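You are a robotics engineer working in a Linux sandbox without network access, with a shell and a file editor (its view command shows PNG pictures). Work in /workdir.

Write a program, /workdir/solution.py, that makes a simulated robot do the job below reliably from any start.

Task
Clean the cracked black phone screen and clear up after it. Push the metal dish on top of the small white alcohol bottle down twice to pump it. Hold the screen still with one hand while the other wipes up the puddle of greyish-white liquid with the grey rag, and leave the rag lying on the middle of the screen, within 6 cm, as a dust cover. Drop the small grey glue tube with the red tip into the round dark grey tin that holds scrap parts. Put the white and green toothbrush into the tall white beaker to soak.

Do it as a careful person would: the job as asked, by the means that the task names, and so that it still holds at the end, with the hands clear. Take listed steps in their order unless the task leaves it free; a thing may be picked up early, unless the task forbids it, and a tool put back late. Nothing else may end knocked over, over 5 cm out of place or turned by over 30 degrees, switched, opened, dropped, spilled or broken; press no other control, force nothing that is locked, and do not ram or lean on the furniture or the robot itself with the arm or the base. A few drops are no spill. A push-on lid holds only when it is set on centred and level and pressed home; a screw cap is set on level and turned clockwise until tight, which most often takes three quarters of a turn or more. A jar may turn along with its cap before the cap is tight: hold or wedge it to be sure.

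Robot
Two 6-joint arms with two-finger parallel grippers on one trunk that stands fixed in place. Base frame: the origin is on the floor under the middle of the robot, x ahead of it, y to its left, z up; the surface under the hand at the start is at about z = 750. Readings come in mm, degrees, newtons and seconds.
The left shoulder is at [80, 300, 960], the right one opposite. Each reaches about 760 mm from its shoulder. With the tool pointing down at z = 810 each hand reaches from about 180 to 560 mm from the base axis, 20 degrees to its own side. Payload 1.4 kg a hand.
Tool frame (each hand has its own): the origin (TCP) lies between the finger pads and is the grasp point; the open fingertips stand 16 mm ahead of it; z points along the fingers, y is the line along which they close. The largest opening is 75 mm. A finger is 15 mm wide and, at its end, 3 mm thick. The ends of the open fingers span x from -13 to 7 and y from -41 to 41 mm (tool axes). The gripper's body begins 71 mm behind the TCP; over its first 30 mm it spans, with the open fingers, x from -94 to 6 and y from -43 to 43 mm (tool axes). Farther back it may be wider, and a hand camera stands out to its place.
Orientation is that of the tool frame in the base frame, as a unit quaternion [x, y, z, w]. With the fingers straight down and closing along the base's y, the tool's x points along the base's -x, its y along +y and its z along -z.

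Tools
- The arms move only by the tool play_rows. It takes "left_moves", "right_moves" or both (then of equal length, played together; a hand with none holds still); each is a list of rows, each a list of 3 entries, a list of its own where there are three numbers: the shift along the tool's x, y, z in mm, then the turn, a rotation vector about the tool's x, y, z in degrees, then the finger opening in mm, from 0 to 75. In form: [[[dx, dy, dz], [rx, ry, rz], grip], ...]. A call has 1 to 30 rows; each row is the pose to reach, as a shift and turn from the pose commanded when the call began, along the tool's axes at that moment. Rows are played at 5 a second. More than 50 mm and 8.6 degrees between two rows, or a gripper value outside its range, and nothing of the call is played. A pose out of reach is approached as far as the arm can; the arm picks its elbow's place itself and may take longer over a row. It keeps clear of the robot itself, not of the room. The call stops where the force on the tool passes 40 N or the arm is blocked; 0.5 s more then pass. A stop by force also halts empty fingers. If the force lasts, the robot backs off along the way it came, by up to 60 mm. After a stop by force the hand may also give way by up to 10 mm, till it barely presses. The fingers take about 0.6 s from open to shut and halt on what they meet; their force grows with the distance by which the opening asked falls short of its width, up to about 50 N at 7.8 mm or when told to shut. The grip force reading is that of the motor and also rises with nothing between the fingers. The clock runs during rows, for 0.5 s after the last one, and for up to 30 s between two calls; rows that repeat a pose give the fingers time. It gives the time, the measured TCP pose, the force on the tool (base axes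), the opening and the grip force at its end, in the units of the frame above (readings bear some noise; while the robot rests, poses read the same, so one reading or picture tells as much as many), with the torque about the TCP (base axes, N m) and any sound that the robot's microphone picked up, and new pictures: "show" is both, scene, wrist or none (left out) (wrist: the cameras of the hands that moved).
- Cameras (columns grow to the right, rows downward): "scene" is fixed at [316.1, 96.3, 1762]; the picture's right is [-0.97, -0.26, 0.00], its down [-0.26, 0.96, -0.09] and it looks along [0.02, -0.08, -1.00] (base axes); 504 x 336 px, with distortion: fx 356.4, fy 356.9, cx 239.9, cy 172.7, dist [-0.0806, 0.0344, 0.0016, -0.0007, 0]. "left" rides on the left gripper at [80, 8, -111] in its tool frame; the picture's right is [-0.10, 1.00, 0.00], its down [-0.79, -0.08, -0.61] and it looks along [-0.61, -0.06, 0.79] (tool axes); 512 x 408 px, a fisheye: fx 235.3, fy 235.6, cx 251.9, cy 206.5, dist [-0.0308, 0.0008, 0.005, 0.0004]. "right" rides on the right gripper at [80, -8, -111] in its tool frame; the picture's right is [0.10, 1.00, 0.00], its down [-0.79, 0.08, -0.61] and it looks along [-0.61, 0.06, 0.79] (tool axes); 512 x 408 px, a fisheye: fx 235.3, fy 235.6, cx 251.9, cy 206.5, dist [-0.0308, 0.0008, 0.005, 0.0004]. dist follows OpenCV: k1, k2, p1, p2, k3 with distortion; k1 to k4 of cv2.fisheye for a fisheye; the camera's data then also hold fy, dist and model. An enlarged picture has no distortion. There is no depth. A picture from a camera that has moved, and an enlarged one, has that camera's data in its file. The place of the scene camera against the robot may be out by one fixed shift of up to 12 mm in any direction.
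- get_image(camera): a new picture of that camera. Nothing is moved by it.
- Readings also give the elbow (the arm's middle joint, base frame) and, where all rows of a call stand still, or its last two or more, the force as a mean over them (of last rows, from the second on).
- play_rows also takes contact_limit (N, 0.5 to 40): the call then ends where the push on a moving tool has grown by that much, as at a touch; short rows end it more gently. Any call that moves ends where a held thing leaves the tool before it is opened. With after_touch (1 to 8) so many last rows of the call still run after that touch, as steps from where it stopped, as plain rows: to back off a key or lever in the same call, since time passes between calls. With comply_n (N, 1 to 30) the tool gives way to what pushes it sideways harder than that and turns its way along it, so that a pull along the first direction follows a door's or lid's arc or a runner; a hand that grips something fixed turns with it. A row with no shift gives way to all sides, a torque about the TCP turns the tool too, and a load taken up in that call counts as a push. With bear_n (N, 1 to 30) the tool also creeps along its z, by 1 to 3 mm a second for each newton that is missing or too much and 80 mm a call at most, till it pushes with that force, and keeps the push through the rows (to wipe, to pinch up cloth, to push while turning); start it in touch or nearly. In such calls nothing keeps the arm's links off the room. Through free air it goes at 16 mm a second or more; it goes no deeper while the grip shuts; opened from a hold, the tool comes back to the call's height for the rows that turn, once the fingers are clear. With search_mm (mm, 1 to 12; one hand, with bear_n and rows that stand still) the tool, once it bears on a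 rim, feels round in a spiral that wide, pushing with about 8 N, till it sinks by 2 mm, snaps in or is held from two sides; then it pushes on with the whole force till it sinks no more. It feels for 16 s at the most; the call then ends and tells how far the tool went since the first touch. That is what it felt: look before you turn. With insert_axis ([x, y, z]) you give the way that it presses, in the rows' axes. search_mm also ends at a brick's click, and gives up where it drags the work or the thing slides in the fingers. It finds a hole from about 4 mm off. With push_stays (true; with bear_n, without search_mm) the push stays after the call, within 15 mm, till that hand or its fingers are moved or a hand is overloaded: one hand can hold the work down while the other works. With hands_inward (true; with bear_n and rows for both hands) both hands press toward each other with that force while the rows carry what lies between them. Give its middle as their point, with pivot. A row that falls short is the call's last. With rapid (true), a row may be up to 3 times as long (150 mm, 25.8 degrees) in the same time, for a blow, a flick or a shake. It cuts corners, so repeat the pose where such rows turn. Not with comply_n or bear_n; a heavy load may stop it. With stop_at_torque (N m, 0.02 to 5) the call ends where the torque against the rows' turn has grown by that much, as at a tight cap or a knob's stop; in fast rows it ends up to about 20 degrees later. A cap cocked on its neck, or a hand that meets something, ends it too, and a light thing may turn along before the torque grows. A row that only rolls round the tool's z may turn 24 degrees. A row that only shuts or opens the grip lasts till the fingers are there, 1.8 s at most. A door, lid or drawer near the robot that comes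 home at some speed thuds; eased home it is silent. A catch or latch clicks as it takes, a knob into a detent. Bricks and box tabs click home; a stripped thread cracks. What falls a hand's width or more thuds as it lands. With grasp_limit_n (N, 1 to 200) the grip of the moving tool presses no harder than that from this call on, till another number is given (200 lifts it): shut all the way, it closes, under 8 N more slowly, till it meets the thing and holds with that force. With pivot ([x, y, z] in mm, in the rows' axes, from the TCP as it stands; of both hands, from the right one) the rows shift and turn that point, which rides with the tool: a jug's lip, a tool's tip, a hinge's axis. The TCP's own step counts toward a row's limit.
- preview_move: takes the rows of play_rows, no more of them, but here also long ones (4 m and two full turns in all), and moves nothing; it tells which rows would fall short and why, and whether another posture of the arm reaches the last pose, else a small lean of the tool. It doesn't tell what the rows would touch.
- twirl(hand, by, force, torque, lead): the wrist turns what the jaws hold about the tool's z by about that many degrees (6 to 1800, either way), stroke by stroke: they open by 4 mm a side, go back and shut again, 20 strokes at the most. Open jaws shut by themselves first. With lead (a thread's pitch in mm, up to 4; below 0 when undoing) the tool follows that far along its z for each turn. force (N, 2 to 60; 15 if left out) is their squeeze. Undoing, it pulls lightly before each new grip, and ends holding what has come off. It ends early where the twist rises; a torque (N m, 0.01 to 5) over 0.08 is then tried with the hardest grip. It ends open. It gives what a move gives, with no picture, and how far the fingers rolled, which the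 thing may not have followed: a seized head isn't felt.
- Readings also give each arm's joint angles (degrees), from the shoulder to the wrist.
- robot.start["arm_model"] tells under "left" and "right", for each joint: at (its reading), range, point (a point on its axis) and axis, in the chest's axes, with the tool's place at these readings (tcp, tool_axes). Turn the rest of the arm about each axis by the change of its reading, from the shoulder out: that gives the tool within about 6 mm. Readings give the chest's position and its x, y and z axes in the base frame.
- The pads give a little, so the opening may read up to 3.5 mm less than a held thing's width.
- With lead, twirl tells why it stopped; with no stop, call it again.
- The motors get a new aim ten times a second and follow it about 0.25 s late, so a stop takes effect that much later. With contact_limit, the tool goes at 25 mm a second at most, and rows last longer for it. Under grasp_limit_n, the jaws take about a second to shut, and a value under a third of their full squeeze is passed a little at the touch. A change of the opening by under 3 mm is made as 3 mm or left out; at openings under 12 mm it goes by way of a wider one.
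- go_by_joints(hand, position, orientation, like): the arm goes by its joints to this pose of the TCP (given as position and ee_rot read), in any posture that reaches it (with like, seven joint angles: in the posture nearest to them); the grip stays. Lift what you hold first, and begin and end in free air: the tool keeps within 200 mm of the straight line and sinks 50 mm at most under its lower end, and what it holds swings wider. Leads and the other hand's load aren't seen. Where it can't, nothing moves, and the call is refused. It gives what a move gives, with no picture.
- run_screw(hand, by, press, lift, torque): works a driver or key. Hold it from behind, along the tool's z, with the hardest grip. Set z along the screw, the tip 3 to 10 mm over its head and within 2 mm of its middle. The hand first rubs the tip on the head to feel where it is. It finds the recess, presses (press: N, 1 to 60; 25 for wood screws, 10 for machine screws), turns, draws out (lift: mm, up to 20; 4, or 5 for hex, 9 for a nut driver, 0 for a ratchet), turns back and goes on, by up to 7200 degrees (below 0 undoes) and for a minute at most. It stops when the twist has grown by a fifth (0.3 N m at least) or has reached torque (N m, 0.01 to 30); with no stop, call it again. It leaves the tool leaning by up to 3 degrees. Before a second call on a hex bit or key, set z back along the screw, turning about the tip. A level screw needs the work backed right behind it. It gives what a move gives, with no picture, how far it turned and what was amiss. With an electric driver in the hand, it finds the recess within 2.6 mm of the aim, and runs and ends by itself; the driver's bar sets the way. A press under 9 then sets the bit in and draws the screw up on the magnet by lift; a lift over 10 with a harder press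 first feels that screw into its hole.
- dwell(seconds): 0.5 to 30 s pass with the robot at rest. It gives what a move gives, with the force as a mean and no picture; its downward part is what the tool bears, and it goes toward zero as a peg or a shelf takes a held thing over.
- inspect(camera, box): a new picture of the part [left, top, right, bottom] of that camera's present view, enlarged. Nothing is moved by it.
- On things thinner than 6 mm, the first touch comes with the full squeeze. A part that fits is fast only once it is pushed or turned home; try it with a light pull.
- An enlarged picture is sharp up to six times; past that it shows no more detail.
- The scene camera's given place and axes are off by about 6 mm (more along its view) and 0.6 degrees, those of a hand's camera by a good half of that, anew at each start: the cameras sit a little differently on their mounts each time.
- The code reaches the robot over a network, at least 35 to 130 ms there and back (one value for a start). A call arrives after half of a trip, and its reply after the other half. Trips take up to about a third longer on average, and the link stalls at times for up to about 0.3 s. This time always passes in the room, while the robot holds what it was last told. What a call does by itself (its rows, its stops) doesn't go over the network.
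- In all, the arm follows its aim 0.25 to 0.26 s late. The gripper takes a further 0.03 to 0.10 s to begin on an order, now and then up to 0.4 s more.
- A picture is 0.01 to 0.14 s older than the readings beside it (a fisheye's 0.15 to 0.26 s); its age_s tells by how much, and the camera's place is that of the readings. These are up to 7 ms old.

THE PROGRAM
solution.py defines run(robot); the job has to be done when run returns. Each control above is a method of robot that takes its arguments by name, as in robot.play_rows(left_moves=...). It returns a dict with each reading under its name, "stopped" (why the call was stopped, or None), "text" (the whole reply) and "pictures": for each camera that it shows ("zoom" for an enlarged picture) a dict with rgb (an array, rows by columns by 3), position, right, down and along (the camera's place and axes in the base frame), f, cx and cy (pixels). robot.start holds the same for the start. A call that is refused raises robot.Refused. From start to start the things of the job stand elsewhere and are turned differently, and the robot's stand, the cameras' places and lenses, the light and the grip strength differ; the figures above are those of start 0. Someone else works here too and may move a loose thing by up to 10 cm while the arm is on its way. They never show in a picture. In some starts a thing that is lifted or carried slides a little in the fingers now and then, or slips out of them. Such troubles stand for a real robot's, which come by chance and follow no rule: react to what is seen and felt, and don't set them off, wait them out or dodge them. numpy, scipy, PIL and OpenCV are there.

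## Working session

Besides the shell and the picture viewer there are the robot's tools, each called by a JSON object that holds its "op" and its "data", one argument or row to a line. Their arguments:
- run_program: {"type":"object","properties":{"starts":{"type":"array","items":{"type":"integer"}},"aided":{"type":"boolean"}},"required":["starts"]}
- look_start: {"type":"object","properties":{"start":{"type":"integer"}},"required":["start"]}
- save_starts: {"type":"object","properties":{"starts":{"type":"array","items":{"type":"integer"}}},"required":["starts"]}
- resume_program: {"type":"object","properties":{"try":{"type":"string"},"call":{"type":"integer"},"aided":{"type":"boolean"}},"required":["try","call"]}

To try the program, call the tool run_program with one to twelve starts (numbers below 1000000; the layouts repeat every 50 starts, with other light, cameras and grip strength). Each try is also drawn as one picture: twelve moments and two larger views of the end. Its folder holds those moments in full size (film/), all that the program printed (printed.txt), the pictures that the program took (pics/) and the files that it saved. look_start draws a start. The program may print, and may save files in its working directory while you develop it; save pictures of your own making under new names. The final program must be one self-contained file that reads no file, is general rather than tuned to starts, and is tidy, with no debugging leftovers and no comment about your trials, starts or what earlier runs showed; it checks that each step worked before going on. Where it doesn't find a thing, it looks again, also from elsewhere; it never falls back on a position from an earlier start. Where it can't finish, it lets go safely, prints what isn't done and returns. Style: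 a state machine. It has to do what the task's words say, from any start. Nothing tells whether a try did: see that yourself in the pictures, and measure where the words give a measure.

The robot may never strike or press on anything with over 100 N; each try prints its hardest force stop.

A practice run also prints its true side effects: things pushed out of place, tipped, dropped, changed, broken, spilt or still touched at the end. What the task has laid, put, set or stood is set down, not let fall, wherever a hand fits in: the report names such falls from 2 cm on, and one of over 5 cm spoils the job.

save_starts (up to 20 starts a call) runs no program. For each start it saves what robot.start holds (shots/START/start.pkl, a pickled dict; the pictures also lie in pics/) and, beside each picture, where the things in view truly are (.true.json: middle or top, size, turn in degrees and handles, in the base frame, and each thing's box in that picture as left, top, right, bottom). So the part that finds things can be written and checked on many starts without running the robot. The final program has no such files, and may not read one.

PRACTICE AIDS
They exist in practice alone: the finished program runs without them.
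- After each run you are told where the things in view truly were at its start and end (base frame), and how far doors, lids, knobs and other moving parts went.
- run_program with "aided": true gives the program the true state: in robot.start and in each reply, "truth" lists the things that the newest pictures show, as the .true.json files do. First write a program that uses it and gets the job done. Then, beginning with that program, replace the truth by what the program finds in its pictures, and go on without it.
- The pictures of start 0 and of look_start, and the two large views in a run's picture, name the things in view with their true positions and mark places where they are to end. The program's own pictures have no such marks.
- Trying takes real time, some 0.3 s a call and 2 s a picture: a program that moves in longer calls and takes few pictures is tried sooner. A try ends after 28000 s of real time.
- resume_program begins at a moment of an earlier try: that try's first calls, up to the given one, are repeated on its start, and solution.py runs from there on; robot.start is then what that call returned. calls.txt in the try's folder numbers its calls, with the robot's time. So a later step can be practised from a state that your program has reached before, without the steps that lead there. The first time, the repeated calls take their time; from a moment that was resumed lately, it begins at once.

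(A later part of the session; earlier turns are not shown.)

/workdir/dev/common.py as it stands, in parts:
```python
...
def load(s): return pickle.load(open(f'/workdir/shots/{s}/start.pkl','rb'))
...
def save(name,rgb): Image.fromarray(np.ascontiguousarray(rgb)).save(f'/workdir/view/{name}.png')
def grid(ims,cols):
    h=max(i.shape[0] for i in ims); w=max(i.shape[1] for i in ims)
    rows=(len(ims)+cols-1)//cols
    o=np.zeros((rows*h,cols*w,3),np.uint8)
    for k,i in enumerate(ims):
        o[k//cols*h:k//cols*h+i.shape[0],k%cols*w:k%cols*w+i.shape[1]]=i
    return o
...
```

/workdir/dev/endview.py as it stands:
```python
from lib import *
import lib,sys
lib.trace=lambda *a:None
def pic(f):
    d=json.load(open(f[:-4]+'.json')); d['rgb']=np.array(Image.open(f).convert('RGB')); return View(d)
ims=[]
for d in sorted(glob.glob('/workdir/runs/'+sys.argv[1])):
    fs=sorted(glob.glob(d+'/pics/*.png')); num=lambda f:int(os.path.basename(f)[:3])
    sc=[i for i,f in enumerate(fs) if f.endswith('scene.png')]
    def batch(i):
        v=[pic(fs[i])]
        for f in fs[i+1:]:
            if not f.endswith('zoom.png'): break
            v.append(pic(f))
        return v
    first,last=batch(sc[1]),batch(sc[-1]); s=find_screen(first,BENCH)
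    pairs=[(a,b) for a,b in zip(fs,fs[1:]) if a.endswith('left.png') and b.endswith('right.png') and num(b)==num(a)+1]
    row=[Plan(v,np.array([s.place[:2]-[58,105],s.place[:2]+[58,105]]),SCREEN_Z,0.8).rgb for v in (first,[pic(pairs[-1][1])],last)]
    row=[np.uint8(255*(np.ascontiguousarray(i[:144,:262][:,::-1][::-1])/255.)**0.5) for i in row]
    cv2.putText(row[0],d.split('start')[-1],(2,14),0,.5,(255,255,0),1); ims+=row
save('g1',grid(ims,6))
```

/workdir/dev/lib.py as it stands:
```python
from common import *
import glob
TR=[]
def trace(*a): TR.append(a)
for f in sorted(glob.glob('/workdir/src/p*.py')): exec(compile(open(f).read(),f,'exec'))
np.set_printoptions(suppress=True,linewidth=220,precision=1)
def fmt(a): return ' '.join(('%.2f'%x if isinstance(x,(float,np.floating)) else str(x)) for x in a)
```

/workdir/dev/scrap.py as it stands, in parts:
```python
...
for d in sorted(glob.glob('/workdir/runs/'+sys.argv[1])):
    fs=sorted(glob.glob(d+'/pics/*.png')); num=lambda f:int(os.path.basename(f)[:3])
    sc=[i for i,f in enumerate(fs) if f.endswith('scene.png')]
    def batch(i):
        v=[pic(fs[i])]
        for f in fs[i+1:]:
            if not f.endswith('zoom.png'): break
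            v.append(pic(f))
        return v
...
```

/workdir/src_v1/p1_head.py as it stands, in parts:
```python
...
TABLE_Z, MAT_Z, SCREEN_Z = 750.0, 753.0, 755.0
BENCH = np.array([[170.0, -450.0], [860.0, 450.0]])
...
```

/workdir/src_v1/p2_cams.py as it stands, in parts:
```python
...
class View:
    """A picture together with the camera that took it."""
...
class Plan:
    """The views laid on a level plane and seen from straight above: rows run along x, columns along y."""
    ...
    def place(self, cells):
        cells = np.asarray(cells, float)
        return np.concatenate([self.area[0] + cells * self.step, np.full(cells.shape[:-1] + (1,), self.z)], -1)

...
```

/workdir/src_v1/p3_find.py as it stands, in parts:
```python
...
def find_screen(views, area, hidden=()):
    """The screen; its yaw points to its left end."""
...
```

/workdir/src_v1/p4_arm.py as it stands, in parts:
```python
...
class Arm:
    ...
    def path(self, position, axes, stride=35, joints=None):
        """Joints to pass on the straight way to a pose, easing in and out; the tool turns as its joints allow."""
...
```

```bash
cd /workdir; cat src/p1_head.py src/p4_arm.py
```

```text
"""Cleans the cracked phone screen and clears up after it.

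The scene camera gives a chart of the bench. Each hand camera is calibrated on its own fingers and
matched against that chart, which tells where the fingers truly are. Every thing is found again from
close by before it is touched, and every step is checked before the state machine (Job) goes on.
Lengths are in mm, angles in degrees, forces in N.
"""
import itertools
from collections import Counter
from contextlib import suppress
from dataclasses import dataclass
from functools import lru_cache, partial

import cv2
import numpy as np
from scipy import ndimage
from scipy.optimize import least_squares, minimize
from scipy.spatial.transform import Rotation

TABLE_Z, MAT_Z, SCREEN_Z = 750.0, 753.0, 755.0
BENCH = np.array([[170.0, -450.0], [860.0, 450.0]])
WORK_AREA = np.array([[230.0, -380.0], [800.0, 380.0]])
BODY_FRONT = 160.0  # the least x at which a hand is clear of the robot's own body
LEFT_HAND_LIMIT = -130.0  # the least y at which the left hand can pick things up
SCREEN_HALF = np.array([80.0, 37.0])
TIN_RADIUS, TIN_HEIGHT = 39.5, 35.0
BEAKER_RADIUS, BEAKER_TOP, BEAKER_FLOOR = 47.0, 866.0, 760.0
DISH_RADIUS, DISH_TOP, DISH_STROKE, BOTTLE_RADIUS = 24.0, 845.0, 7.0, 34.0
BRUSH_HALF, BRUSH_Z = 67.5, 762.0
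FINGER_TIP = 16.0
JOINT_FRICTION = np.array([0.2, 0.7, 0.5, 0.4, 0.3, 0.35])  # by how much a joint trails its command
JOINT_STIFFNESS = np.array([80.0, 80.0, 80.0, 10.0, 10.0, 10.0])  # N m per radian
UP, NOTHING = np.array([0.0, 0.0, 1.0]), np.zeros((0, 3))


class Trouble(Exception):
    """A step did not work out; the text says how."""


class Hindered(Trouble):
    """A hand did not get where it was sent."""


# ---------------------------------------------------------------------------------------- geometry

def turn(vector):
    return Rotation.from_rotvec(vector, degrees=True).as_matrix()


def turn_of(matrix):
    return Rotation.from_matrix(matrix).as_rotvec(degrees=True)


def heading(yaw):
    return np.array([np.cos(np.radians(yaw)), np.sin(np.radians(yaw)), 0.0])


def yaw_of(vector):
    return np.degrees(np.arctan2(vector[1], vector[0]))


def at_height(point, z):
    return np.array([point[0], point[1], z], float)


def apart(a, b):
    """Distance between points as seen from above."""
    return np.linalg.norm(np.asarray(a)[..., :2] - np.asarray(b)[..., :2], axis=-1)


def attitude(yaw, tilt=0.0, lean=0.0, roll=0.0):
    """Tool axes: fingers down and the camera behind them as seen along yaw; tilt swings the fingers
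    forward, lean swings them to the left, roll turns the hand about them."""
    swing = turn(yaw * UP) @ turn([0, -tilt, 0]) @ turn([lean, 0, 0])
    return swing @ np.diag([-1.0, 1.0, -1.0]) @ turn(roll * UP)


def circle(centre, radius, count=36):
    return np.asarray(centre) + radius * np.array([heading(a) for a in np.arange(count) * 360 / count])


@dataclass
class Thing:
    """Where a thing was seen; yaw is the way its length (or its tip) points."""
    place: np.ndarray
    yaw: float = 0.0
    sure: bool = True  # a hand's camera from afar may take something else for it

    def point(self, along, across=0.0):
        return self.place + along * heading(self.yaw) + across * heading(self.yaw + 90)

    def corners(self, half_length, half_width, heights):
        return np.array([at_height(self.point(a * half_length, b * half_width), z)
                         for a in (-1, 1) for b in (-1, 1) for z in heights])

    def local(self, points):
        return (np.asarray(points) - self.place) @ np.array([heading(self.yaw), heading(self.yaw + 90)]).T

    def stays(self, before, in_yaw=False):
        """Whether it is where it was seen before, as far as two sightings agree."""
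        turned = heading(self.yaw) @ heading(before.yaw) < np.cos(np.radians(15))
        return apart(self.place, before.place) < 14 and not (in_yaw and turned)


# -------------------------------------------------------------------------------------------- arms

class Kinematics:
    """An arm's joints, as its readings count them."""

    def __init__(self, start, name):
        model, chest = start["arm_model"][name], np.array(start["chest position"])
        self.real = np.linalg.norm(model["axis"], axis=1) > 0.5
        self.rest, limits = np.array(model["at"])[self.real], np.array(model["range"])[self.real]
        self.pivots, self.shafts = np.array(model["point"])[self.real] + chest, np.array(model["axis"])[self.real]
        self.tool = np.array(model["tcp"]) + chest, Rotation.from_matrix(np.array(model["tool_axes"]).T).as_matrix()
        self.low, self.high = limits[:, 0] + [0, 0, 15, 0, 0, 0], limits[:, 1]

    def forward(self, joints):
        """The tool's position and axes, and each joint's pivot and shaft."""
        rotation, shift, pivots, shafts = np.eye(3), np.zeros(3), [], []
        for pivot, shaft, step in zip(self.pivots, self.shafts, turn(self.shafts * (joints - self.rest)[:, None])):
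            pivots.append(rotation @ pivot + shift)
            shafts.append(rotation @ shaft)
            rotation = rotation @ step
            shift = pivots[-1] - rotation @ pivot
        return rotation @ self.tool[0] + shift, rotation @ self.tool[1], np.array(pivots), np.array(shafts)

    def inverse(self, position, axes, joints=None):
        """The joints nearest to a pose, and whether they reach it."""
        joints = self.rest if joints is None else joints
        for _ in range(20):
            at, facing, pivots, shafts = self.forward(joints)
            miss = np.r_[position - at, 3 * turn_of(axes @ facing.T)]
            if np.linalg.norm(miss) < 0.05:
                return joints, True
            slope = np.r_[np.radians(np.cross(shafts, at - pivots).T), 3 * shafts.T]
            step = np.linalg.solve(slope.T @ slope + 0.005 * np.eye(6), slope.T @ miss)
            joints = np.clip(joints + step * min(1, 25 / np.abs(step).max()), self.low, self.high)
        return joints, False

    def roomy(self, joints):
        """Whether every joint is well within its range and the elbow is far from straight."""
        return np.all(joints > self.low + [5, 5, 20, 5, 5, 7]) and np.all(joints < self.high - [5, 5, 5, 4, 5, 7])

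    def give(self, joints, force):
        """By how much the soft joints must be led for the fingertips to push with this force."""
        at, axes, pivots, shafts = self.forward(joints)
        return np.degrees(np.cross(shafts, at + FINGER_TIP * axes[:, 2] - pivots) @ force / 1000 / JOINT_STIFFNESS)


class Link:
    """The robot, with the newest readings kept at hand."""

    def __init__(self, robot):
        self.robot, self.readings = robot, robot.start

    def call(self, control, **arguments):
        try:
            reply = getattr(self.robot, control)(**arguments)
        except self.robot.Refused as refusal:
            raise Trouble(f"{control} was refused ({refusal})") from refusal
        if "left_position" in reply:
            self.readings = reply
        return reply


class Arm:
    """One arm, moved in the chart's frame.

    The readings miss the true pose. That error is modelled (joint offsets, sag, a shift and turn of the chart
    and of the tool) and refined by a Kalman filter with each picture that can be matched against the chart."""

    ERROR_SPREAD = np.r_[1, 1, 1, 2, 2, 3, 0, 0.7, 0.7, 2, 2, 0, 9, 9, 4, 0.4, 0.4, 0.6, 2, 2, 2, 1.5, 1.5, 1.5]
    ERROR_DRIFT = np.r_[0.08, 0.08, 0.08, 0.15, 0.15, 0.15, np.zeros(6), 0.6, 0.6, 0.6, 0.1, 0.1, 0.1, np.zeros(6)]

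    def __init__(self, link, name):
        self.link, self.name, self.side = link, name, 1 if name == "left" else -1
        self.kinematics = Kinematics(link.readings, name)
        self.grip = min(self.opening(), 75.0)
        self.lag, self.lead = np.zeros(6), np.zeros(6)  # command less reading: by friction, and for a push
        self.load, self.taken_at = NOTHING, None  # points of what it holds, in the tool frame, and whence
        self.error, self.doubt = np.zeros(len(self.ERROR_SPREAD)), np.diag(self.ERROR_SPREAD ** 2)
        self.mount = fit_mount(link.readings["pictures"][name], *self.read_pose(), self.grip)

    # -- where it is

    def read(self, what):
        return np.array(self.link.readings[f"{self.name}_{what}"], float)

    def read_pose(self):
        return self.read("position"), Rotation.from_quat(self.read("ee_rot")).as_matrix()

    def joints(self):
        return self.kinematics.inverse(*self.read_pose(), self.read("joint angles")[self.kinematics.real])[0]

    def opening(self):
        return float(self.read("gripper_width"))

    def sensitivity(self, joints):
        """How each term of the error model shifts and turns the tool."""
        at, axes, pivots, shafts = self.kinematics.forward(joints)
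        by_joint = np.r_[np.radians(np.cross(shafts, at - pivots).T), shafts.T]
        load = np.sum(np.cross(at + axes @ [-44, 0, -110] - pivots, -UP) * shafts, 1) / 300
        by_chart = np.eye(6)
        by_chart[:3, 3:] = np.radians(np.cross(np.eye(3), at - [400, 0, TABLE_Z]).T)
        return np.c_[by_joint, by_joint * load, by_chart, np.kron(np.eye(2), axes)]

    def pose(self, joints=None):
        """Where the tool truly is, now or at these joints."""
        joints = self.joints() if joints is None else joints
        position, axes = self.kinematics.forward(joints)[:2]
        change = self.sensitivity(joints) @ self.error
        return position + change[:3], turn(change[3:]) @ axes

    def tips(self):
        position, axes = self.pose()
        return position + FINGER_TIP * axes[:, 2]

    def solve(self, position, axes):
        """The joints at which the tool is truly in this pose, or None if it cannot be."""
        joints = self.kinematics.inverse(position, axes)[0]
        for _ in range(2):
            change = self.sensitivity(joints) @ self.error
            joints, reached = self.kinematics.inverse(position - change[:3], turn(-change[3:]) @ axes, joints)
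            if not reached:
                return None
        return joints

    def aim(self, position, axes):
        joints = self.solve(position, axes)
        if joints is None:
            raise Trouble(f"a place is out of the {self.name} arm's reach")
        return joints

    def reaches(self, position, axes):
        joints = self.solve(position, axes)
        if joints is None or not self.kinematics.roomy(joints):
            return False
        position, axes = self.kinematics.forward(joints)[:2]
        return position[0] + np.min(hand_points(0) @ axes[0]) > BODY_FRONT

    def bearing(self, place):
        return yaw_of(place - self.kinematics.pivots[0])

    # -- moving

    def path(self, position, axes, stride=35, joints=None):
        """Joints to pass on the straight way to a pose, easing in and out; the tool turns as its joints allow."""
        joints, goal = self.joints() if joints is None else joints, self.aim(position, axes)
        start, end, travel = self.kinematics.forward(joints)[0], self.kinematics.forward(goal)[0], goal - joints
        turning = np.linalg.norm([abs(travel[0]) + abs(travel[5]), travel[1:4].sum(), travel[4]])
        count = int(1.6 * max(np.linalg.norm(end - start) / stride, turning / 6)) + 3
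        way = [joints]
        for share in (1 - np.cos(np.pi * np.arange(1, count + 1) / count)) / 2:
            facing = self.kinematics.forward(joints + travel * share)[1]
            following, reached = self.kinematics.inverse(start + (end - start) * share, facing, way[-1])
            if not reached:
                return [joints + travel * share for share in np.linspace(0, 1, 2 * count)[1:]]
            way.append(following)
        return way[1:]

    def play(self, way, push=(0, 0, 0), **options):
        """Passes these joints, each led by what friction holds it back, and ends pushing with that force."""
        joints, lag, rows = self.joints(), self.lag, []
        position, axes = self.kinematics.forward(joints + lag + self.lead)[:2]
        leads = np.linspace(self.lead, self.kinematics.give(way[-1], push), len(way) + 1)[1:]
        for following, lead in zip(way, leads):
            lag, joints = np.clip(lag + 4 * (following - joints), -JOINT_FRICTION, JOINT_FRICTION), following
            place, facing = self.kinematics.forward(joints + lag + lead)[:2]
            rows.append([(axes.T @ (place - position)).tolist(), turn_of(axes.T @ facing).tolist(), float(self.grip)])
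        stopped = self.link.call("play_rows", **{f"{self.name}_moves": rows}, **options)["stopped"]
        trailing = joints + lag + leads[-1] - self.joints()
        self.lag = np.clip(trailing, -JOINT_FRICTION, JOINT_FRICTION) * (not stopped)
        self.lead = (trailing - self.lag) * (np.any(push) and not stopped and "bear_n" not in options)
        trace("play", self.name, len(rows), np.array(push), {k: v for k, v in options.items() if k != "insert_axis"}, "tips", self.tips(), "miss", self.read_pose()[0] - self.kinematics.forward(joints)[0], "F", self.read("wrist_force"), "w", self.opening(), stopped, self.link.readings["time_s"])
        if stopped:
            dropped = len(self.load) and self.opening() < 1.5
            raise (Trouble if dropped else Hindered)(f"the {self.name} arm {stopped}")

    def move(self, position, axes=None, stride=35, within=np.inf):
        """Goes straight to a pose through free air and, if asked, works off what friction leaves."""
        axes, misses = self.pose()[1] if axes is None else axes, [np.inf]
        while len(misses) < 5:
            way = self.path(position, axes, stride)
            for first in range(0, len(way), 30):
                self.play(way[first:first + 30])
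            misses.append(np.linalg.norm(self.pose()[0] - position))
            if misses[-1] < within:
                return
            if misses[-1] > max(0.75 * misses[-2], within + 5):
                raise Hindered(f"something holds the {self.name} hand back")

    def rise(self, height, stride=20):
        """Takes any push away and goes straight up."""
        if np.any(self.lead):
            self.play([self.joints()] * 4)
        self.move(self.pose()[0] + height * UP, stride=stride)

    def bear(self, force, way):
        """Passes these joints while the tool keeps pushing down with that force."""
        self.play(way, bear_n=force, insert_axis=(self.read_pose()[1].T @ -UP).tolist())

    def set_grip(self, opening, rows=2, **options):
        self.grip = opening
        self.play([self.joints()] * rows, **options)

    def grasp(self, points, force, width):
        """Shuts the fingers on a thing with these points, lifts it and checks that it came along.

        Fingers that stop short of its width have caught an edge, and shut again a little higher."""
        opening = self.grip
        self.set_grip(0, 6, grasp_limit_n=force)
        position, axes = self.pose()
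        for _ in range(2):
            if self.opening() > width + 4:
                self.set_grip(opening, 4)
                self.move(position + 12 * UP, axes, stride=10)
                self.move(position + 3 * UP, axes, stride=6)
                self.set_grip(0, 6, grasp_limit_n=force)
                position, axes = self.pose()
        self.load, self.taken_at = (points - position) @ axes, (position, axes, opening)
        self.check_load()
        self.rise(45, 12)
        self.check_load()

    def check_load(self):
        if self.opening() < 1.5:
            raise Trouble(f"the {self.name} hand is empty")

    def release(self, opening):
        self.load = NOTHING
        self.set_grip(opening, 4)

    # -- seeing

    def hide_in(self, view):
        """Marks what this hand and its load cover in a view."""
        position, axes = self.pose()
        fingers = [finger_corners(self.opening(), side) for side in (-1, 1)]
        for part in filter(len, fingers + [box_points([8, -94], [-50, 50], [-66, -200]), self.load]):
            view.hide(position + part @ axes.T, 3)

    def view(self, picture):
        """This hand's picture with the camera's best known pose."""
        view, (position, axes) = View(picture), self.pose()
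        view.position, view.axes = position + axes @ self.mount[0], axes @ self.mount[1]
        rows, columns = np.indices(view.usable.shape)
        view.usable[np.hypot(columns - view.centre[0], rows - view.centre[1]) > 1.02 * view.focal[0]] = 0
        self.hide_in(view)
        return view

    def learn(self, charts, view):
        """Matches a view against the charts and refines the error model by it."""
        effect = self.sensitivity(self.joints())
        self.doubt = self.doubt + np.diag(self.ERROR_DRIFT ** 2)
        expected = effect @ self.doubt @ effect.T
        found = register(charts, view, self.pose()[0], expected)
        trace("learn", self.name, self.pose()[0], "sd", np.sqrt(np.diag(expected)), "->", found and found[0], found and np.sqrt(np.diag(found[1])))
        if found:
            gain = self.doubt @ effect.T @ np.linalg.inv(expected)
            self.error = self.error + gain @ found[0]
            self.doubt = self.doubt - gain @ (expected - found[1]) @ gain.T
        return bool(found)

    def look(self, charts):
        view = self.view(self.link.call("get_image", camera=self.name)["pictures"][self.name])
        self.learn(charts, view)
        return view


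@dataclass
class Reach:
    """A way to put the fingertips to a thing: how far from its middle, at what height and how turned."""
    offset: np.ndarray
    level: float
    axes: np.ndarray
    opening: float = 0.0
    aligned: bool = False  # offset and axes are given against the thing's yaw

    def pose(self, thing, lift=0.0):
        spin = turn(thing.yaw * self.aligned * UP)
        axes = spin @ self.axes
        return at_height(thing.place + spin @ self.offset, self.level + lift) - FINGER_TIP * axes[:, 2], axes

    def points(self, thing):
        position, axes = self.pose(thing)
        return position + hand_points(self.opening) @ axes.T


def pinch(along, ground, flip, tilt, opening, lean=0.0):
    """A reach across a slim thing, with the lower corner of the fingertips at the ground's height."""
    corner = np.abs(np.sin(np.radians([tilt, lean]))) @ [7.5, opening / 3]
    return Reach(along * heading(0), ground + corner, attitude(flip, tilt, lean), opening, True)


def clearance(points, solids, rings=()):
    """The least gap between points and upright cylinders, each given as (place, radius, top); rings are hollow."""
    gaps = [np.maximum(apart(points, place) - radius, points[:, 2] - top).min() for place, radius, top in solids]
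    gaps += [np.maximum(np.abs(apart(points, place) - radius) - 2, points[:, 2] - top).min()
             for place, radius, top in rings]
    return min(gaps, default=np.inf)
```

```bash
cd /workdir; ls shots; ls shots/3 | head; python3 - <<'EOF'
import json,glob
fs=sorted(glob.glob('/workdir/shots/*/**/*.true.json',recursive=True))
print(len(fs),fs[:4])
d=json.load(open([f for f in fs if 'scene' in f][0]))
print(json.dumps(d)[:3000])
EOF
ls pics | head
```

```text
0
1
10
11
12
13
14
15
16
17
18
19
2
20
21
22
23
24
25
26
27
28
29
3
4
5
6
7
8
9
pics
start.pkl
90 ['/workdir/shots/0/pics/000_left.true.json', '/workdir/shots/0/pics/000_right.true.json', '/workdir/shots/0/pics/000_scene.true.json', '/workdir/shots/1/pics/000_left.true.json']
{"time_s": 0.0, "things": [{"name": "alcohol dish", "centre": [675.0, 25.0, 843.0], "moves": "slides", "axis": [0.0, 0.0, -1.0], "now": -0.0, "shut_open": [0.0, 7.0], "box": [101, 130, 119, 149]}, {"name": "grey cleaning rag", "centre": [333.0, -199.0, 767.0], "corners": [[360.0, -212.0, 774.0], [356.0, -174.0, 775.0], [302.0, -185.0, 762.0], [310.0, -222.0, 768.0]], "top_z": 782.0, "own_corners": [[302.0, -185.0, 762.0], [317.0, -173.0, 756.0], [308.0, -184.0, 756.0], [310.0, -199.0, 755.0]], "lies_open": 0.3, "box": [248, 89, 270, 110]}, {"name": "cracked phone screen", "centre": [347.0, -87.0, 754.0], "size": [160.0, 74.0, 2.0], "yaw": -93.0, "tilt": 0, "foot_top_z": [753.0, 755.0], "box": [223, 107, 264, 167]}, {"name": "small glue tube", "centre": [355.0, 108.0, 754.0], "size": [56.0, 8.0, 7.0], "yaw": -4.0, "tilt": 0, "foot_top_z": [750.0, 757.0], "box": [213, 198, 233, 207]}, {"name": "scrap tin", "centre": [400.0, 185.0, 768.0], "size": [80.0, 78.0, 35.0], "yaw": -90.0, "tilt": 0, "foot_top_z": [750.0, 785.0], "box": [184, 211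, 213, 241]}, {"name": "cleaning brush", "centre": [458.0, -224.0, 761.0], "size": [135.0, 20.0, 18.0], "yaw": 45.0, "tilt": 3, "foot_top_z": [748.0, 773.0], "box": [197, 68, 240, 94]}, {"name": "waste water beaker", "centre": [565.0, 20.0, 811.0], "size": [96.0, 94.0, 110.0], "yaw": -90.0, "tilt": 0, "foot_top_z": [756.0, 866.0], "box": [130, 128, 174, 167]}, {"name": "cross precision screwdriver", "centre": [437.0, -290.0, 759.0], "size": [118.0, 13.0, 12.0], "yaw": 26.0, "tilt": 0, "foot_top_z": [753.0, 765.0], "box": [211, 56, 252, 65]}, {"name": "tweezer leaf", "centre": [389.0, -279.0, 757.0], "moves": "turns", "axis": [0.74, -0.67, 0.0], "pivot": [420.0, -246.0, 755.0], "now": -0.0, "shut_open": [0.0, 3.0], "box": [231, 56, 265, 80]}, {"name": "flux syringe", "centre": [430.0, -317.0, 759.0], "size": [117.0, 13.0, 13.0], "yaw": 26.0, "tilt": 0, "foot_top_z": [753.0, 766.0], "box": [216, 47, 256, 57]}, {"name": "black tweezers", "centre": [387.0, -282.0, 754.0], "size": [122.0, 11.0, 2.0], "yaw": -132.0, "tilt": 0, "foot_top_z": [753.0, 755.0]}, {"name": "flux brush", "centre": [452.0, -294.0, 756.0], "size": [146.0, 8.0, 7.0], "yaw": 26.0, "tilt": 0, "foot_top_z": [753.0, 760.0], "box": [201, 53, 251, 63]}, {"name": "steel probe", "centre": [448.0, -274.0, 755.0], "size": [105.0, 4.0, 4.0], "yaw": 18.0, "tilt": 0, "foot_top_z": [752.0, 757.0], "box": [208, 64, 244, 67]}, {"name": "nylon pry stick", "centre": [452.0, -260.0, 754.0], "size": [85.0, 9.0, 3.0], "yaw": 26.0, "tilt": 0, "foot_top_z": [753.0, 756.0], "box": [209, 66, 238, 74]}, {"name": "dead camera module", "centre": [400.0, 202.0, 757.0], "size": [14.0, 12.0, 7.0], "yaw": -90.0, "tilt": 0, "foot_top_z": [754.0, 761.0], "box": [196, 228, 201, 234]}, {"name": "dead camera module", "centre": [408.0, 185.0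, 757.0], "size": [14.0, 12.0, 7.0], "yaw": -70.0, "tilt": 0, "foot_top_z": [754.0, 761.0], "box": [195, 222, 199, 227]}]}
```

```bash
cd /workdir/dev; python3 endview.py '032_*'
```

```text
(no output)
```

View /workdir/view/g1.png

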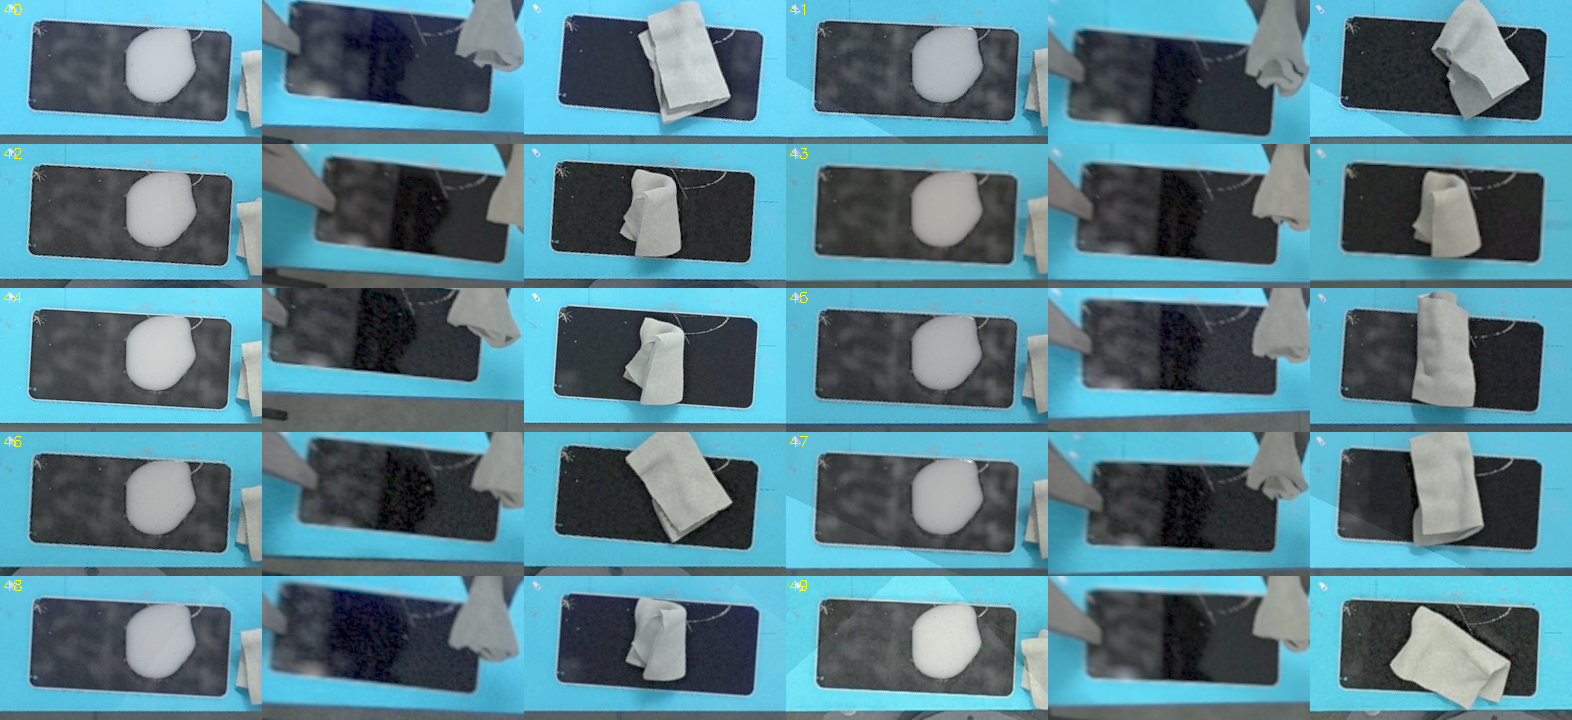

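```bash
cd /workdir/dev; python3 - <<'EOF'
from lib import *
d='/workdir/runs/032_start46/'
ims=[np.array(Image.open(d+'pics/'+n+'.png').convert('RGB')) for n in ['125_left','127_left','135_right','137_right','141_right']]
f=np.array(Image.open(d+'film/08_292s.png').convert('RGB')); print(f.shape)
h,w=f.shape[:2]
ims.append(cv2.resize(f[int(h*.45):int(h*.95),int(w*.35):int(w*.75)],(512,408),interpolation=cv2.INTER_CUBIC))
save('g1',grid(ims,3))
EOF
ls /workdir/runs | sed 's/_start.*//' | uniq -c | tail -12; cat sm.sh tr.sh; cat exp_wipe4.py; cat build.py
```

```text
(400, 640, 3)
      1 021
      5 022
      5 023
      4 024
     10 025
      3 026
      1 027
      4 028
      4 029
      2 030
      6 031
     10 032
#!/bin/bash
# short summary of the runs with this number
for d in /workdir/runs/$1_*; do echo "== $(basename $d): $(grep -c STATE $d/trace.txt) states; $(grep -E 'depth|wet left|within|lay at' $d/trace.txt | sed -E 's/^ *[0-9]+ //; s/Thing\(place=array//; s/, size.*//; s/within //; s/np.float64//' | tr '\n' ';' | sed -E 's/  +/ /g; s/\.[0-9][0-9]//g')"; grep -A12 TROUBLE $d/trace.txt | grep -E "TROUBLE|Error|line" | cut -c1-190; done
#!/bin/bash
# usage: tr.sh START [from] [to] [extra exclude]
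d=$(ls -d /workdir/runs/*_start$1 | tail -1)
grep -v -E "^ *[0-9]+ (pattern|tin|length|dish \[|beaker \[${4:+|$4})" $d/trace.txt | awk -v a=${2:-0} -v b=${3:-9999} '$1>=a && $1<=b' | sed -E 's/np.float64//g; s/Thing\(place=array//; s/\[0 0 0\] //; s/\{\} //; s/ None ([0-9.]+)$/ t\1/; s/(\.[0-9])[0-9]{3,}/\1/g; s/, size=\(0.0, 0.0\)\)//; s/  +/ /g; s/\[ /[/g; s/ \]/]/g' | cut -c1-220
Job.PARTS = {k: v for k, v in Job.PARTS.items() if k in ("survey", "clean_screen", "change_hands", "review")}
import sys,glob,re
mode=sys.argv[1]
files=sorted(glob.glob('/workdir/src/p*.py'))
if len(sys.argv)>2: files=files+[sys.argv[2]]
src=''.join(open(f).read() for f in files)
if mode=='final':
    src=''.join(l for l in src.splitlines(True) if not l.strip().startswith('trace('))
    assert 'trace' not in src.replace('np.trace','')
else:
    src+='''

import pickle, traceback
np.set_printoptions(suppress=True,linewidth=250,precision=1)
_T=[]; _L=[]
def trace(*a):
    _T.append('%3d '%len(_L)+' '.join(('%.2f'%x if isinstance(x,(float,np.floating)) else str(x)) for x in a))
class _Rec:
    def __init__(s,r): s.r=r; s.start=r.start; s.Refused=r.Refused; _L.append(('start',{},r.start))
    def __getattr__(s,n):
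        def f(**k):
            o=getattr(s.r,n)(**k); _L.append((n,k,o)); return o
        return f
_run=run
def run(robot):
    try: _run(_Rec(robot))
    except Exception: print(traceback.format_exc()[-1500:])
    finally:
        open('trace.txt','w').write('\\n'.join(_T)+'\\n'); pickle.dump(_L,open('log.pkl','wb'))
'''
open('/workdir/solution.py','w').write(src)
compile(src,'solution.py','exec')
```

View /workdir/view/g1.png

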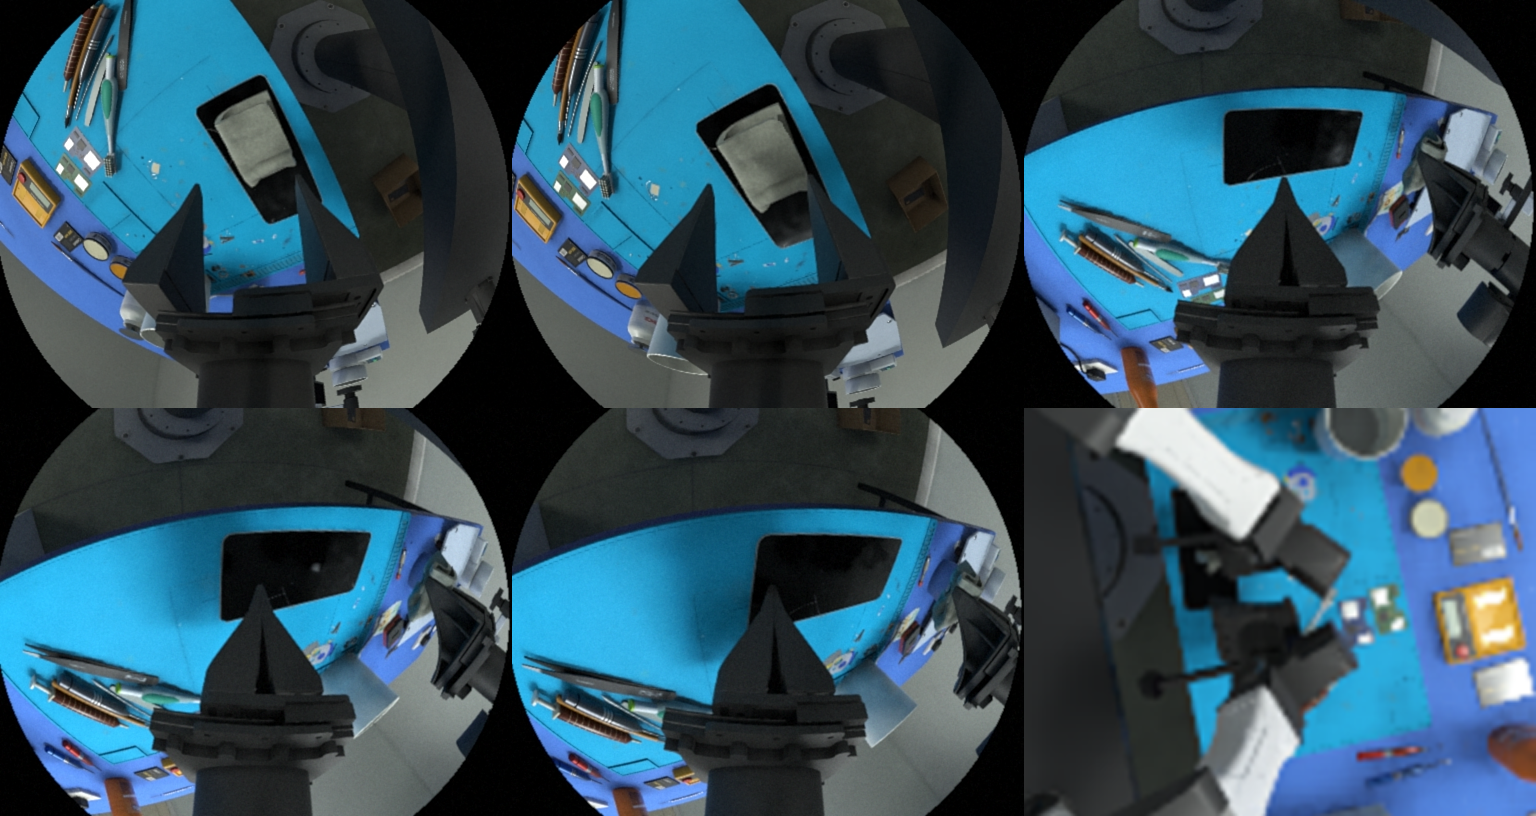

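```bash
cd /workdir/dev; cat > corner.py <<'EOF'
from lib import *
import lib,sys
lib.trace=lambda *a:None
def pic(f):
    d=json.load(open(f[:-4]+'.json')); d['rgb']=np.array(Image.open(f).convert('RGB')); return View(d)
ims=[]
for d in sorted(sum((glob.glob('/workdir/runs/'+a) for a in sys.argv[1:]),[])):
    fs=sorted(glob.glob(d+'/pics/*.png')); num=lambda f:int(os.path.basename(f)[:3])
    sc=[i for i,f in enumerate(fs) if f.endswith('scene.png')]
    def batch(i):
        v=[pic(fs[i])]
        for f in fs[i+1:]:
            if not f.endswith('zoom.png'): break
            v.append(pic(f))
        return v
    if len(sc)<4: continue
    first,mid,last=batch(sc[1]),batch(sc[2]),batch(sc[-1]); s=find_screen(first,BENCH)
    if s is None: continue
    row=[Plan(v,np.array([s.place[:2]+[-45,-65],s.place[:2]+[95,135]]),SCREEN_Z,0.8).rgb for v in (mid,last)]
    row=[np.uint8(255*(np.ascontiguousarray(i[:174,:249][:,::-1][::-1])/255.)**0.8) for i in row]
    cv2.putText(row[0],d.split('/')[-1],(2,14),0,.5,(255,255,0),1); ims+=row
save('g1',grid(ims,6))
EOF
python3 corner.py '029_*' '030_*' '031_*' '032_*'
```

```text
(no output)
```

View /workdir/view/g1.png

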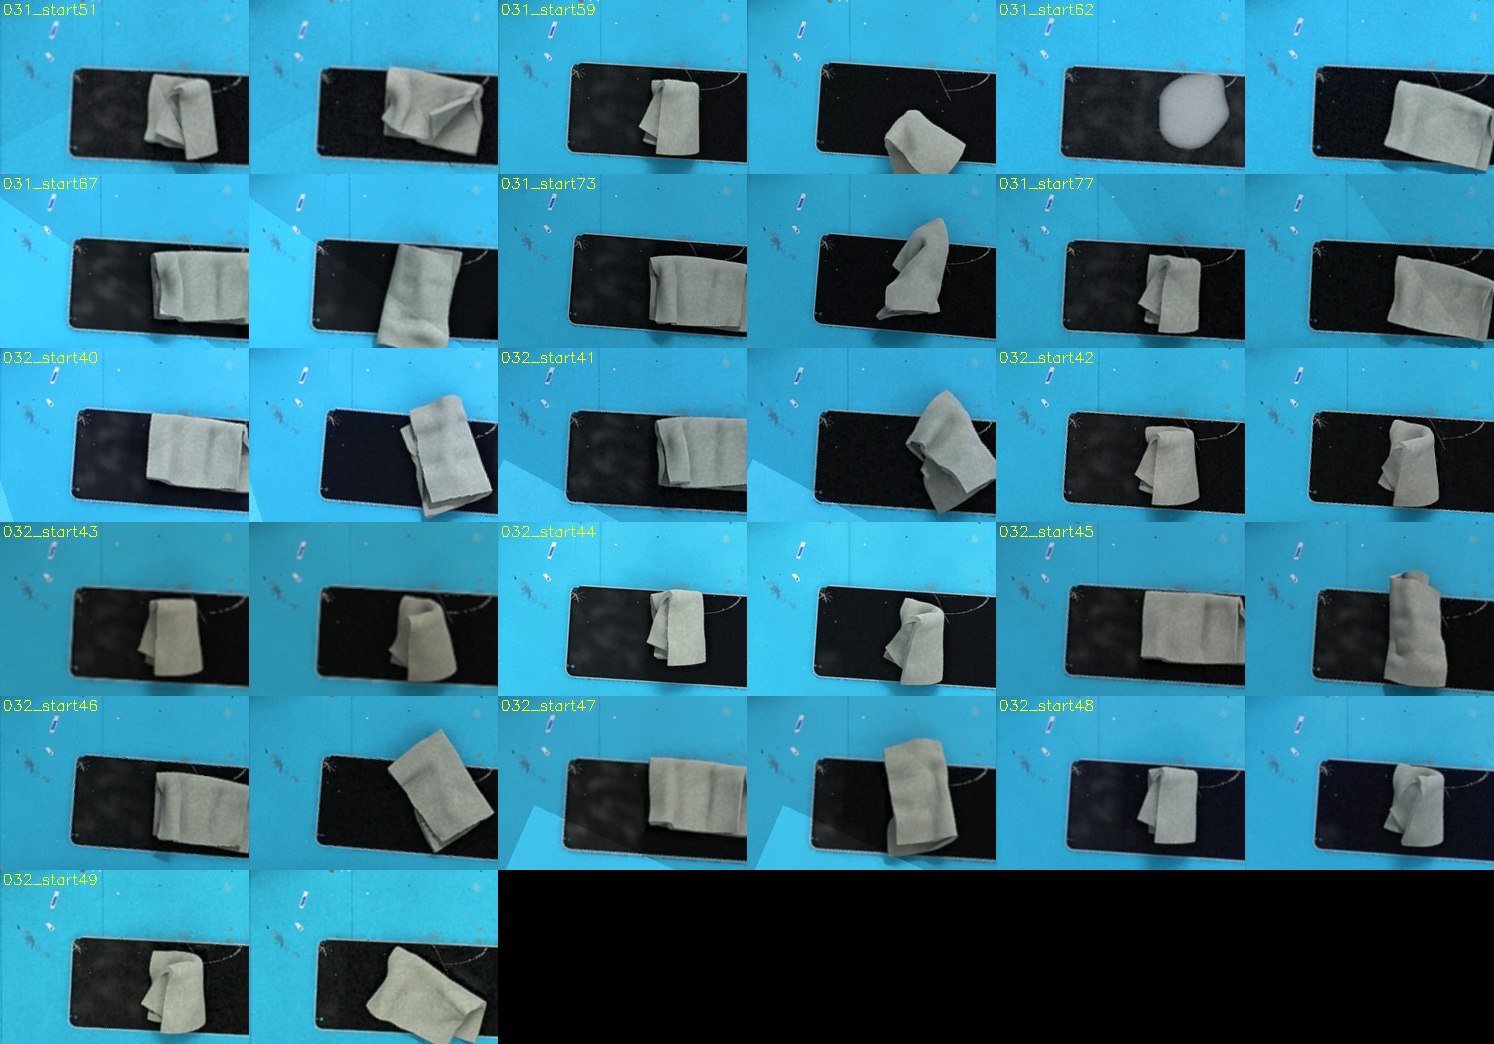

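```bash
cd /workdir/dev; python3 - <<'EOF'
from lib import *
d='/workdir/runs/032_start46/'
ims=[]
for n in ['135_right','137_right','141_right']:
    f=np.array(Image.open(d+'pics/'+n+'.png').convert('RGB'))
    ims.append(np.uint8(255*(cv2.resize(f[90:290,312:512],(512,512),interpolation=cv2.INTER_CUBIC)/255.)**0.7))
for n in ['190_left','192_left','218_right']:
    f=np.array(Image.open(d+'pics/'+n+'.png').convert('RGB'))
    ims.append(np.uint8(255*(cv2.resize(f,(512,512),interpolation=cv2.INTER_CUBIC)/255.)**0.7))
save('g1',grid(ims,3))
EOF
cat > /workdir/dev/peek.py <<'EOF'
def run(robot):
    robot.get_image(camera="right")
    robot.get_image(camera="left")
    robot.get_image(camera="scene")
    robot.inspect(camera="right", box=[256, 80, 512, 284])
    print(robot.start["left_position"], robot.start["left_gripper_width"])
EOF
cp /workdir/dev/peek.py /workdir/solution.py
```

```text
(no output)
```

View /workdir/view/g1.png

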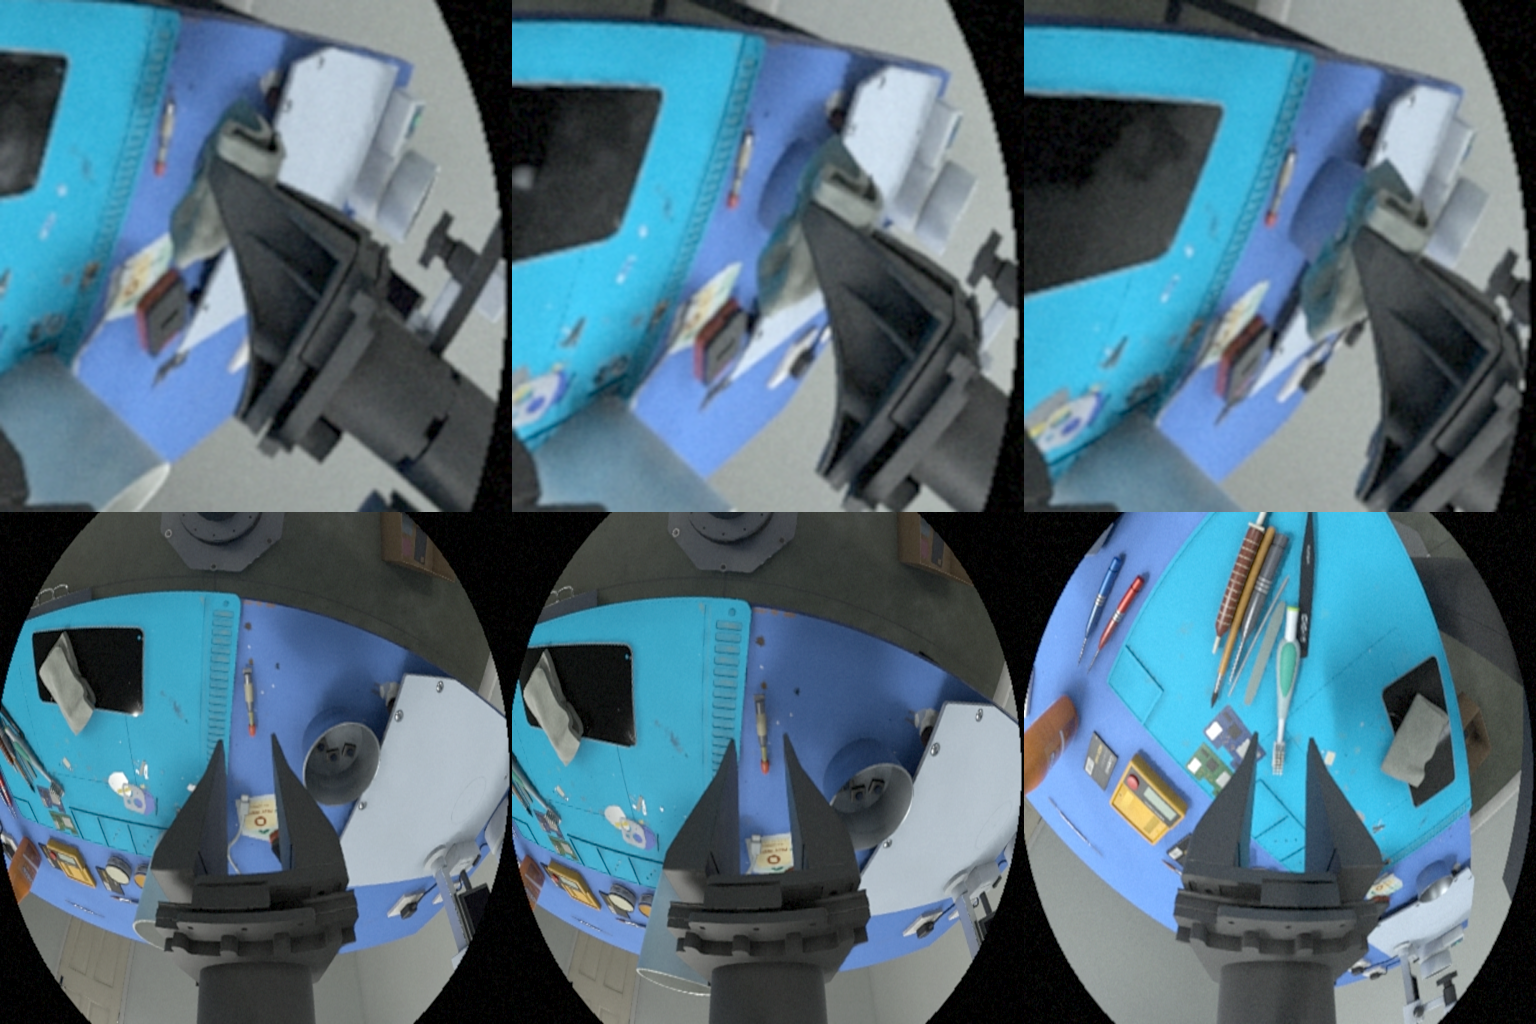

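{"op": "resume_program", "data": {
  "try": "032_start46",
  "call": 134
}}

```text
start 46: the program ran to its end; ended at 293 s after 4 calls; force stops 0; side effects: screen is still touched; rag is still touched; picture: runs/033_start46/film.png
truly, at the start (base frame, mm): alcohol dish middle [625.0, 75.0, 843.0], slid to -0.0 (shut 0.0, open 7.0); grey cleaning rag middle [283.0, -149.0, 767.0], its own corners [[252.0, -135.0, 762.0], [267.0, -123.0, 756.0], [258.0, -134.0, 756.0], [260.0, -149.0, 755.0]], 30% lying open; cracked phone screen middle [297.0, -37.0, 754.0], turned -93.0 degrees; small glue tube middle [325.0, 143.0, 754.0], turned -167.0 degrees; scrap tin middle [350.0, 235.0, 768.0], turned -90.0 degrees; cleaning brush middle [408.0, -174.0, 761.0], turned 45.0 degrees; waste water beaker middle [515.0, 70.0, 811.0], turned -90.0 degrees; flux syringe middle [380.0, -267.0, 759.0], turned 26.0 degrees; cross precision screwdriver middle [387.0, -240.0, 759.0], turned 26.0 degrees; flux brush middle [402.0, -244.0, 756.0], turned 26.0 degrees; dead camera module middle [350.0, 252.0, 757.0], turned -90.0 degrees; steel probe middle [398.0, -224.0, 755.0], turned 18.0 degrees; dead camera module middle [358.0, 235.0, 757.0], turned -70.0 degrees; tweezer leaf middle [339.0, -229.0, 757.0], turned to -0.0 degrees (shut 0.0, open 3.0); nylon pry stick middle [402.0, -210.0, 754.0], turned 26.0 degrees; black tweezers middle [337.0, -232.0, 754.0], turned -132.0 degrees
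truly, at the end (base frame, mm): alcohol dish middle [637.0, 70.0, 843.0], slid to -0.0 (shut 0.0, open 7.0); grey cleaning rag middle [329.0, -59.0, 768.0], its own corners [[289.0, -43.0, 760.0], [297.0, -47.0, 779.0], [342.0, -36.0, 756.0], [341.0, -41.0, 756.0]], 24% lying open; cracked phone screen middle [302.0, -39.0, 754.0], turned -95.0 degrees; small glue tube middle [325.0, 143.0, 754.0], turned -167.0 degrees; scrap tin middle [350.0, 235.0, 768.0], turned -90.0 degrees; cleaning brush middle [408.0, -174.0, 761.0], turned 45.0 degrees; waste water beaker middle [515.0, 70.0, 811.0], turned -90.0 degrees; silicone repair mat middle [397.0, -99.0, 753.0], turned -90.0 degrees; steel opening pick middle [425.0, -12.0, 753.0], turned -90.0 degrees; side key middle [399.0, 27.0, 754.0], turned -90.0 degrees; black tweezers middle [337.0, -232.0, 754.0], turned -132.0 degrees; tweezer leaf middle [340.0, -229.0, 757.0], turned to -0.0 degrees (shut 0.0, open 3.0); label scrap middle [369.0, 53.0, 753.0], turned -90.0 degrees; speaker mesh strip middle [403.0, 31.0, 753.0], turned -90.0 degrees; polyimide tape strip middle [432.0, -4.0, 754.0], turned -90.0 degrees; camera lens cover middle [440.0, 8.0, 755.0], turned -91.0 degrees
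truly, parts that move: alcohol dish slides from 0 (shut) to 7 (open) mm: -0 at the start, -0 to 7 on the way, -0 at the end; tweezer leaf turns from 0 (shut) to 3 (open) degrees: -0 at the start, -0 to -0 on the way, -0 at the end; microscope head slides from 0 (shut) to 30 (open) mm: 30 at the start, 30 to 30 on the way, 30 at the end; focus knob turns from 0 (shut) to 270 (open) degrees: 269.8 at the start, 269.8 to 269.8 on the way, 269.8 at the end; heat switch turns from -9 (shut) to 9 (open) degrees: -9 at the start, -9 to -9 on the way, -9 at the end; vacuum switch turns from -9 (shut) to 9 (open) degrees: -9 at the start, -9 to -9 on the way, -9 at the end; flip phone lid turns from 0 (shut) to 160 (open) degrees: -0 at the start, -0 to -0 on the way, -0 at the end
[328.6, -50.6, 775.5] 7.4
```

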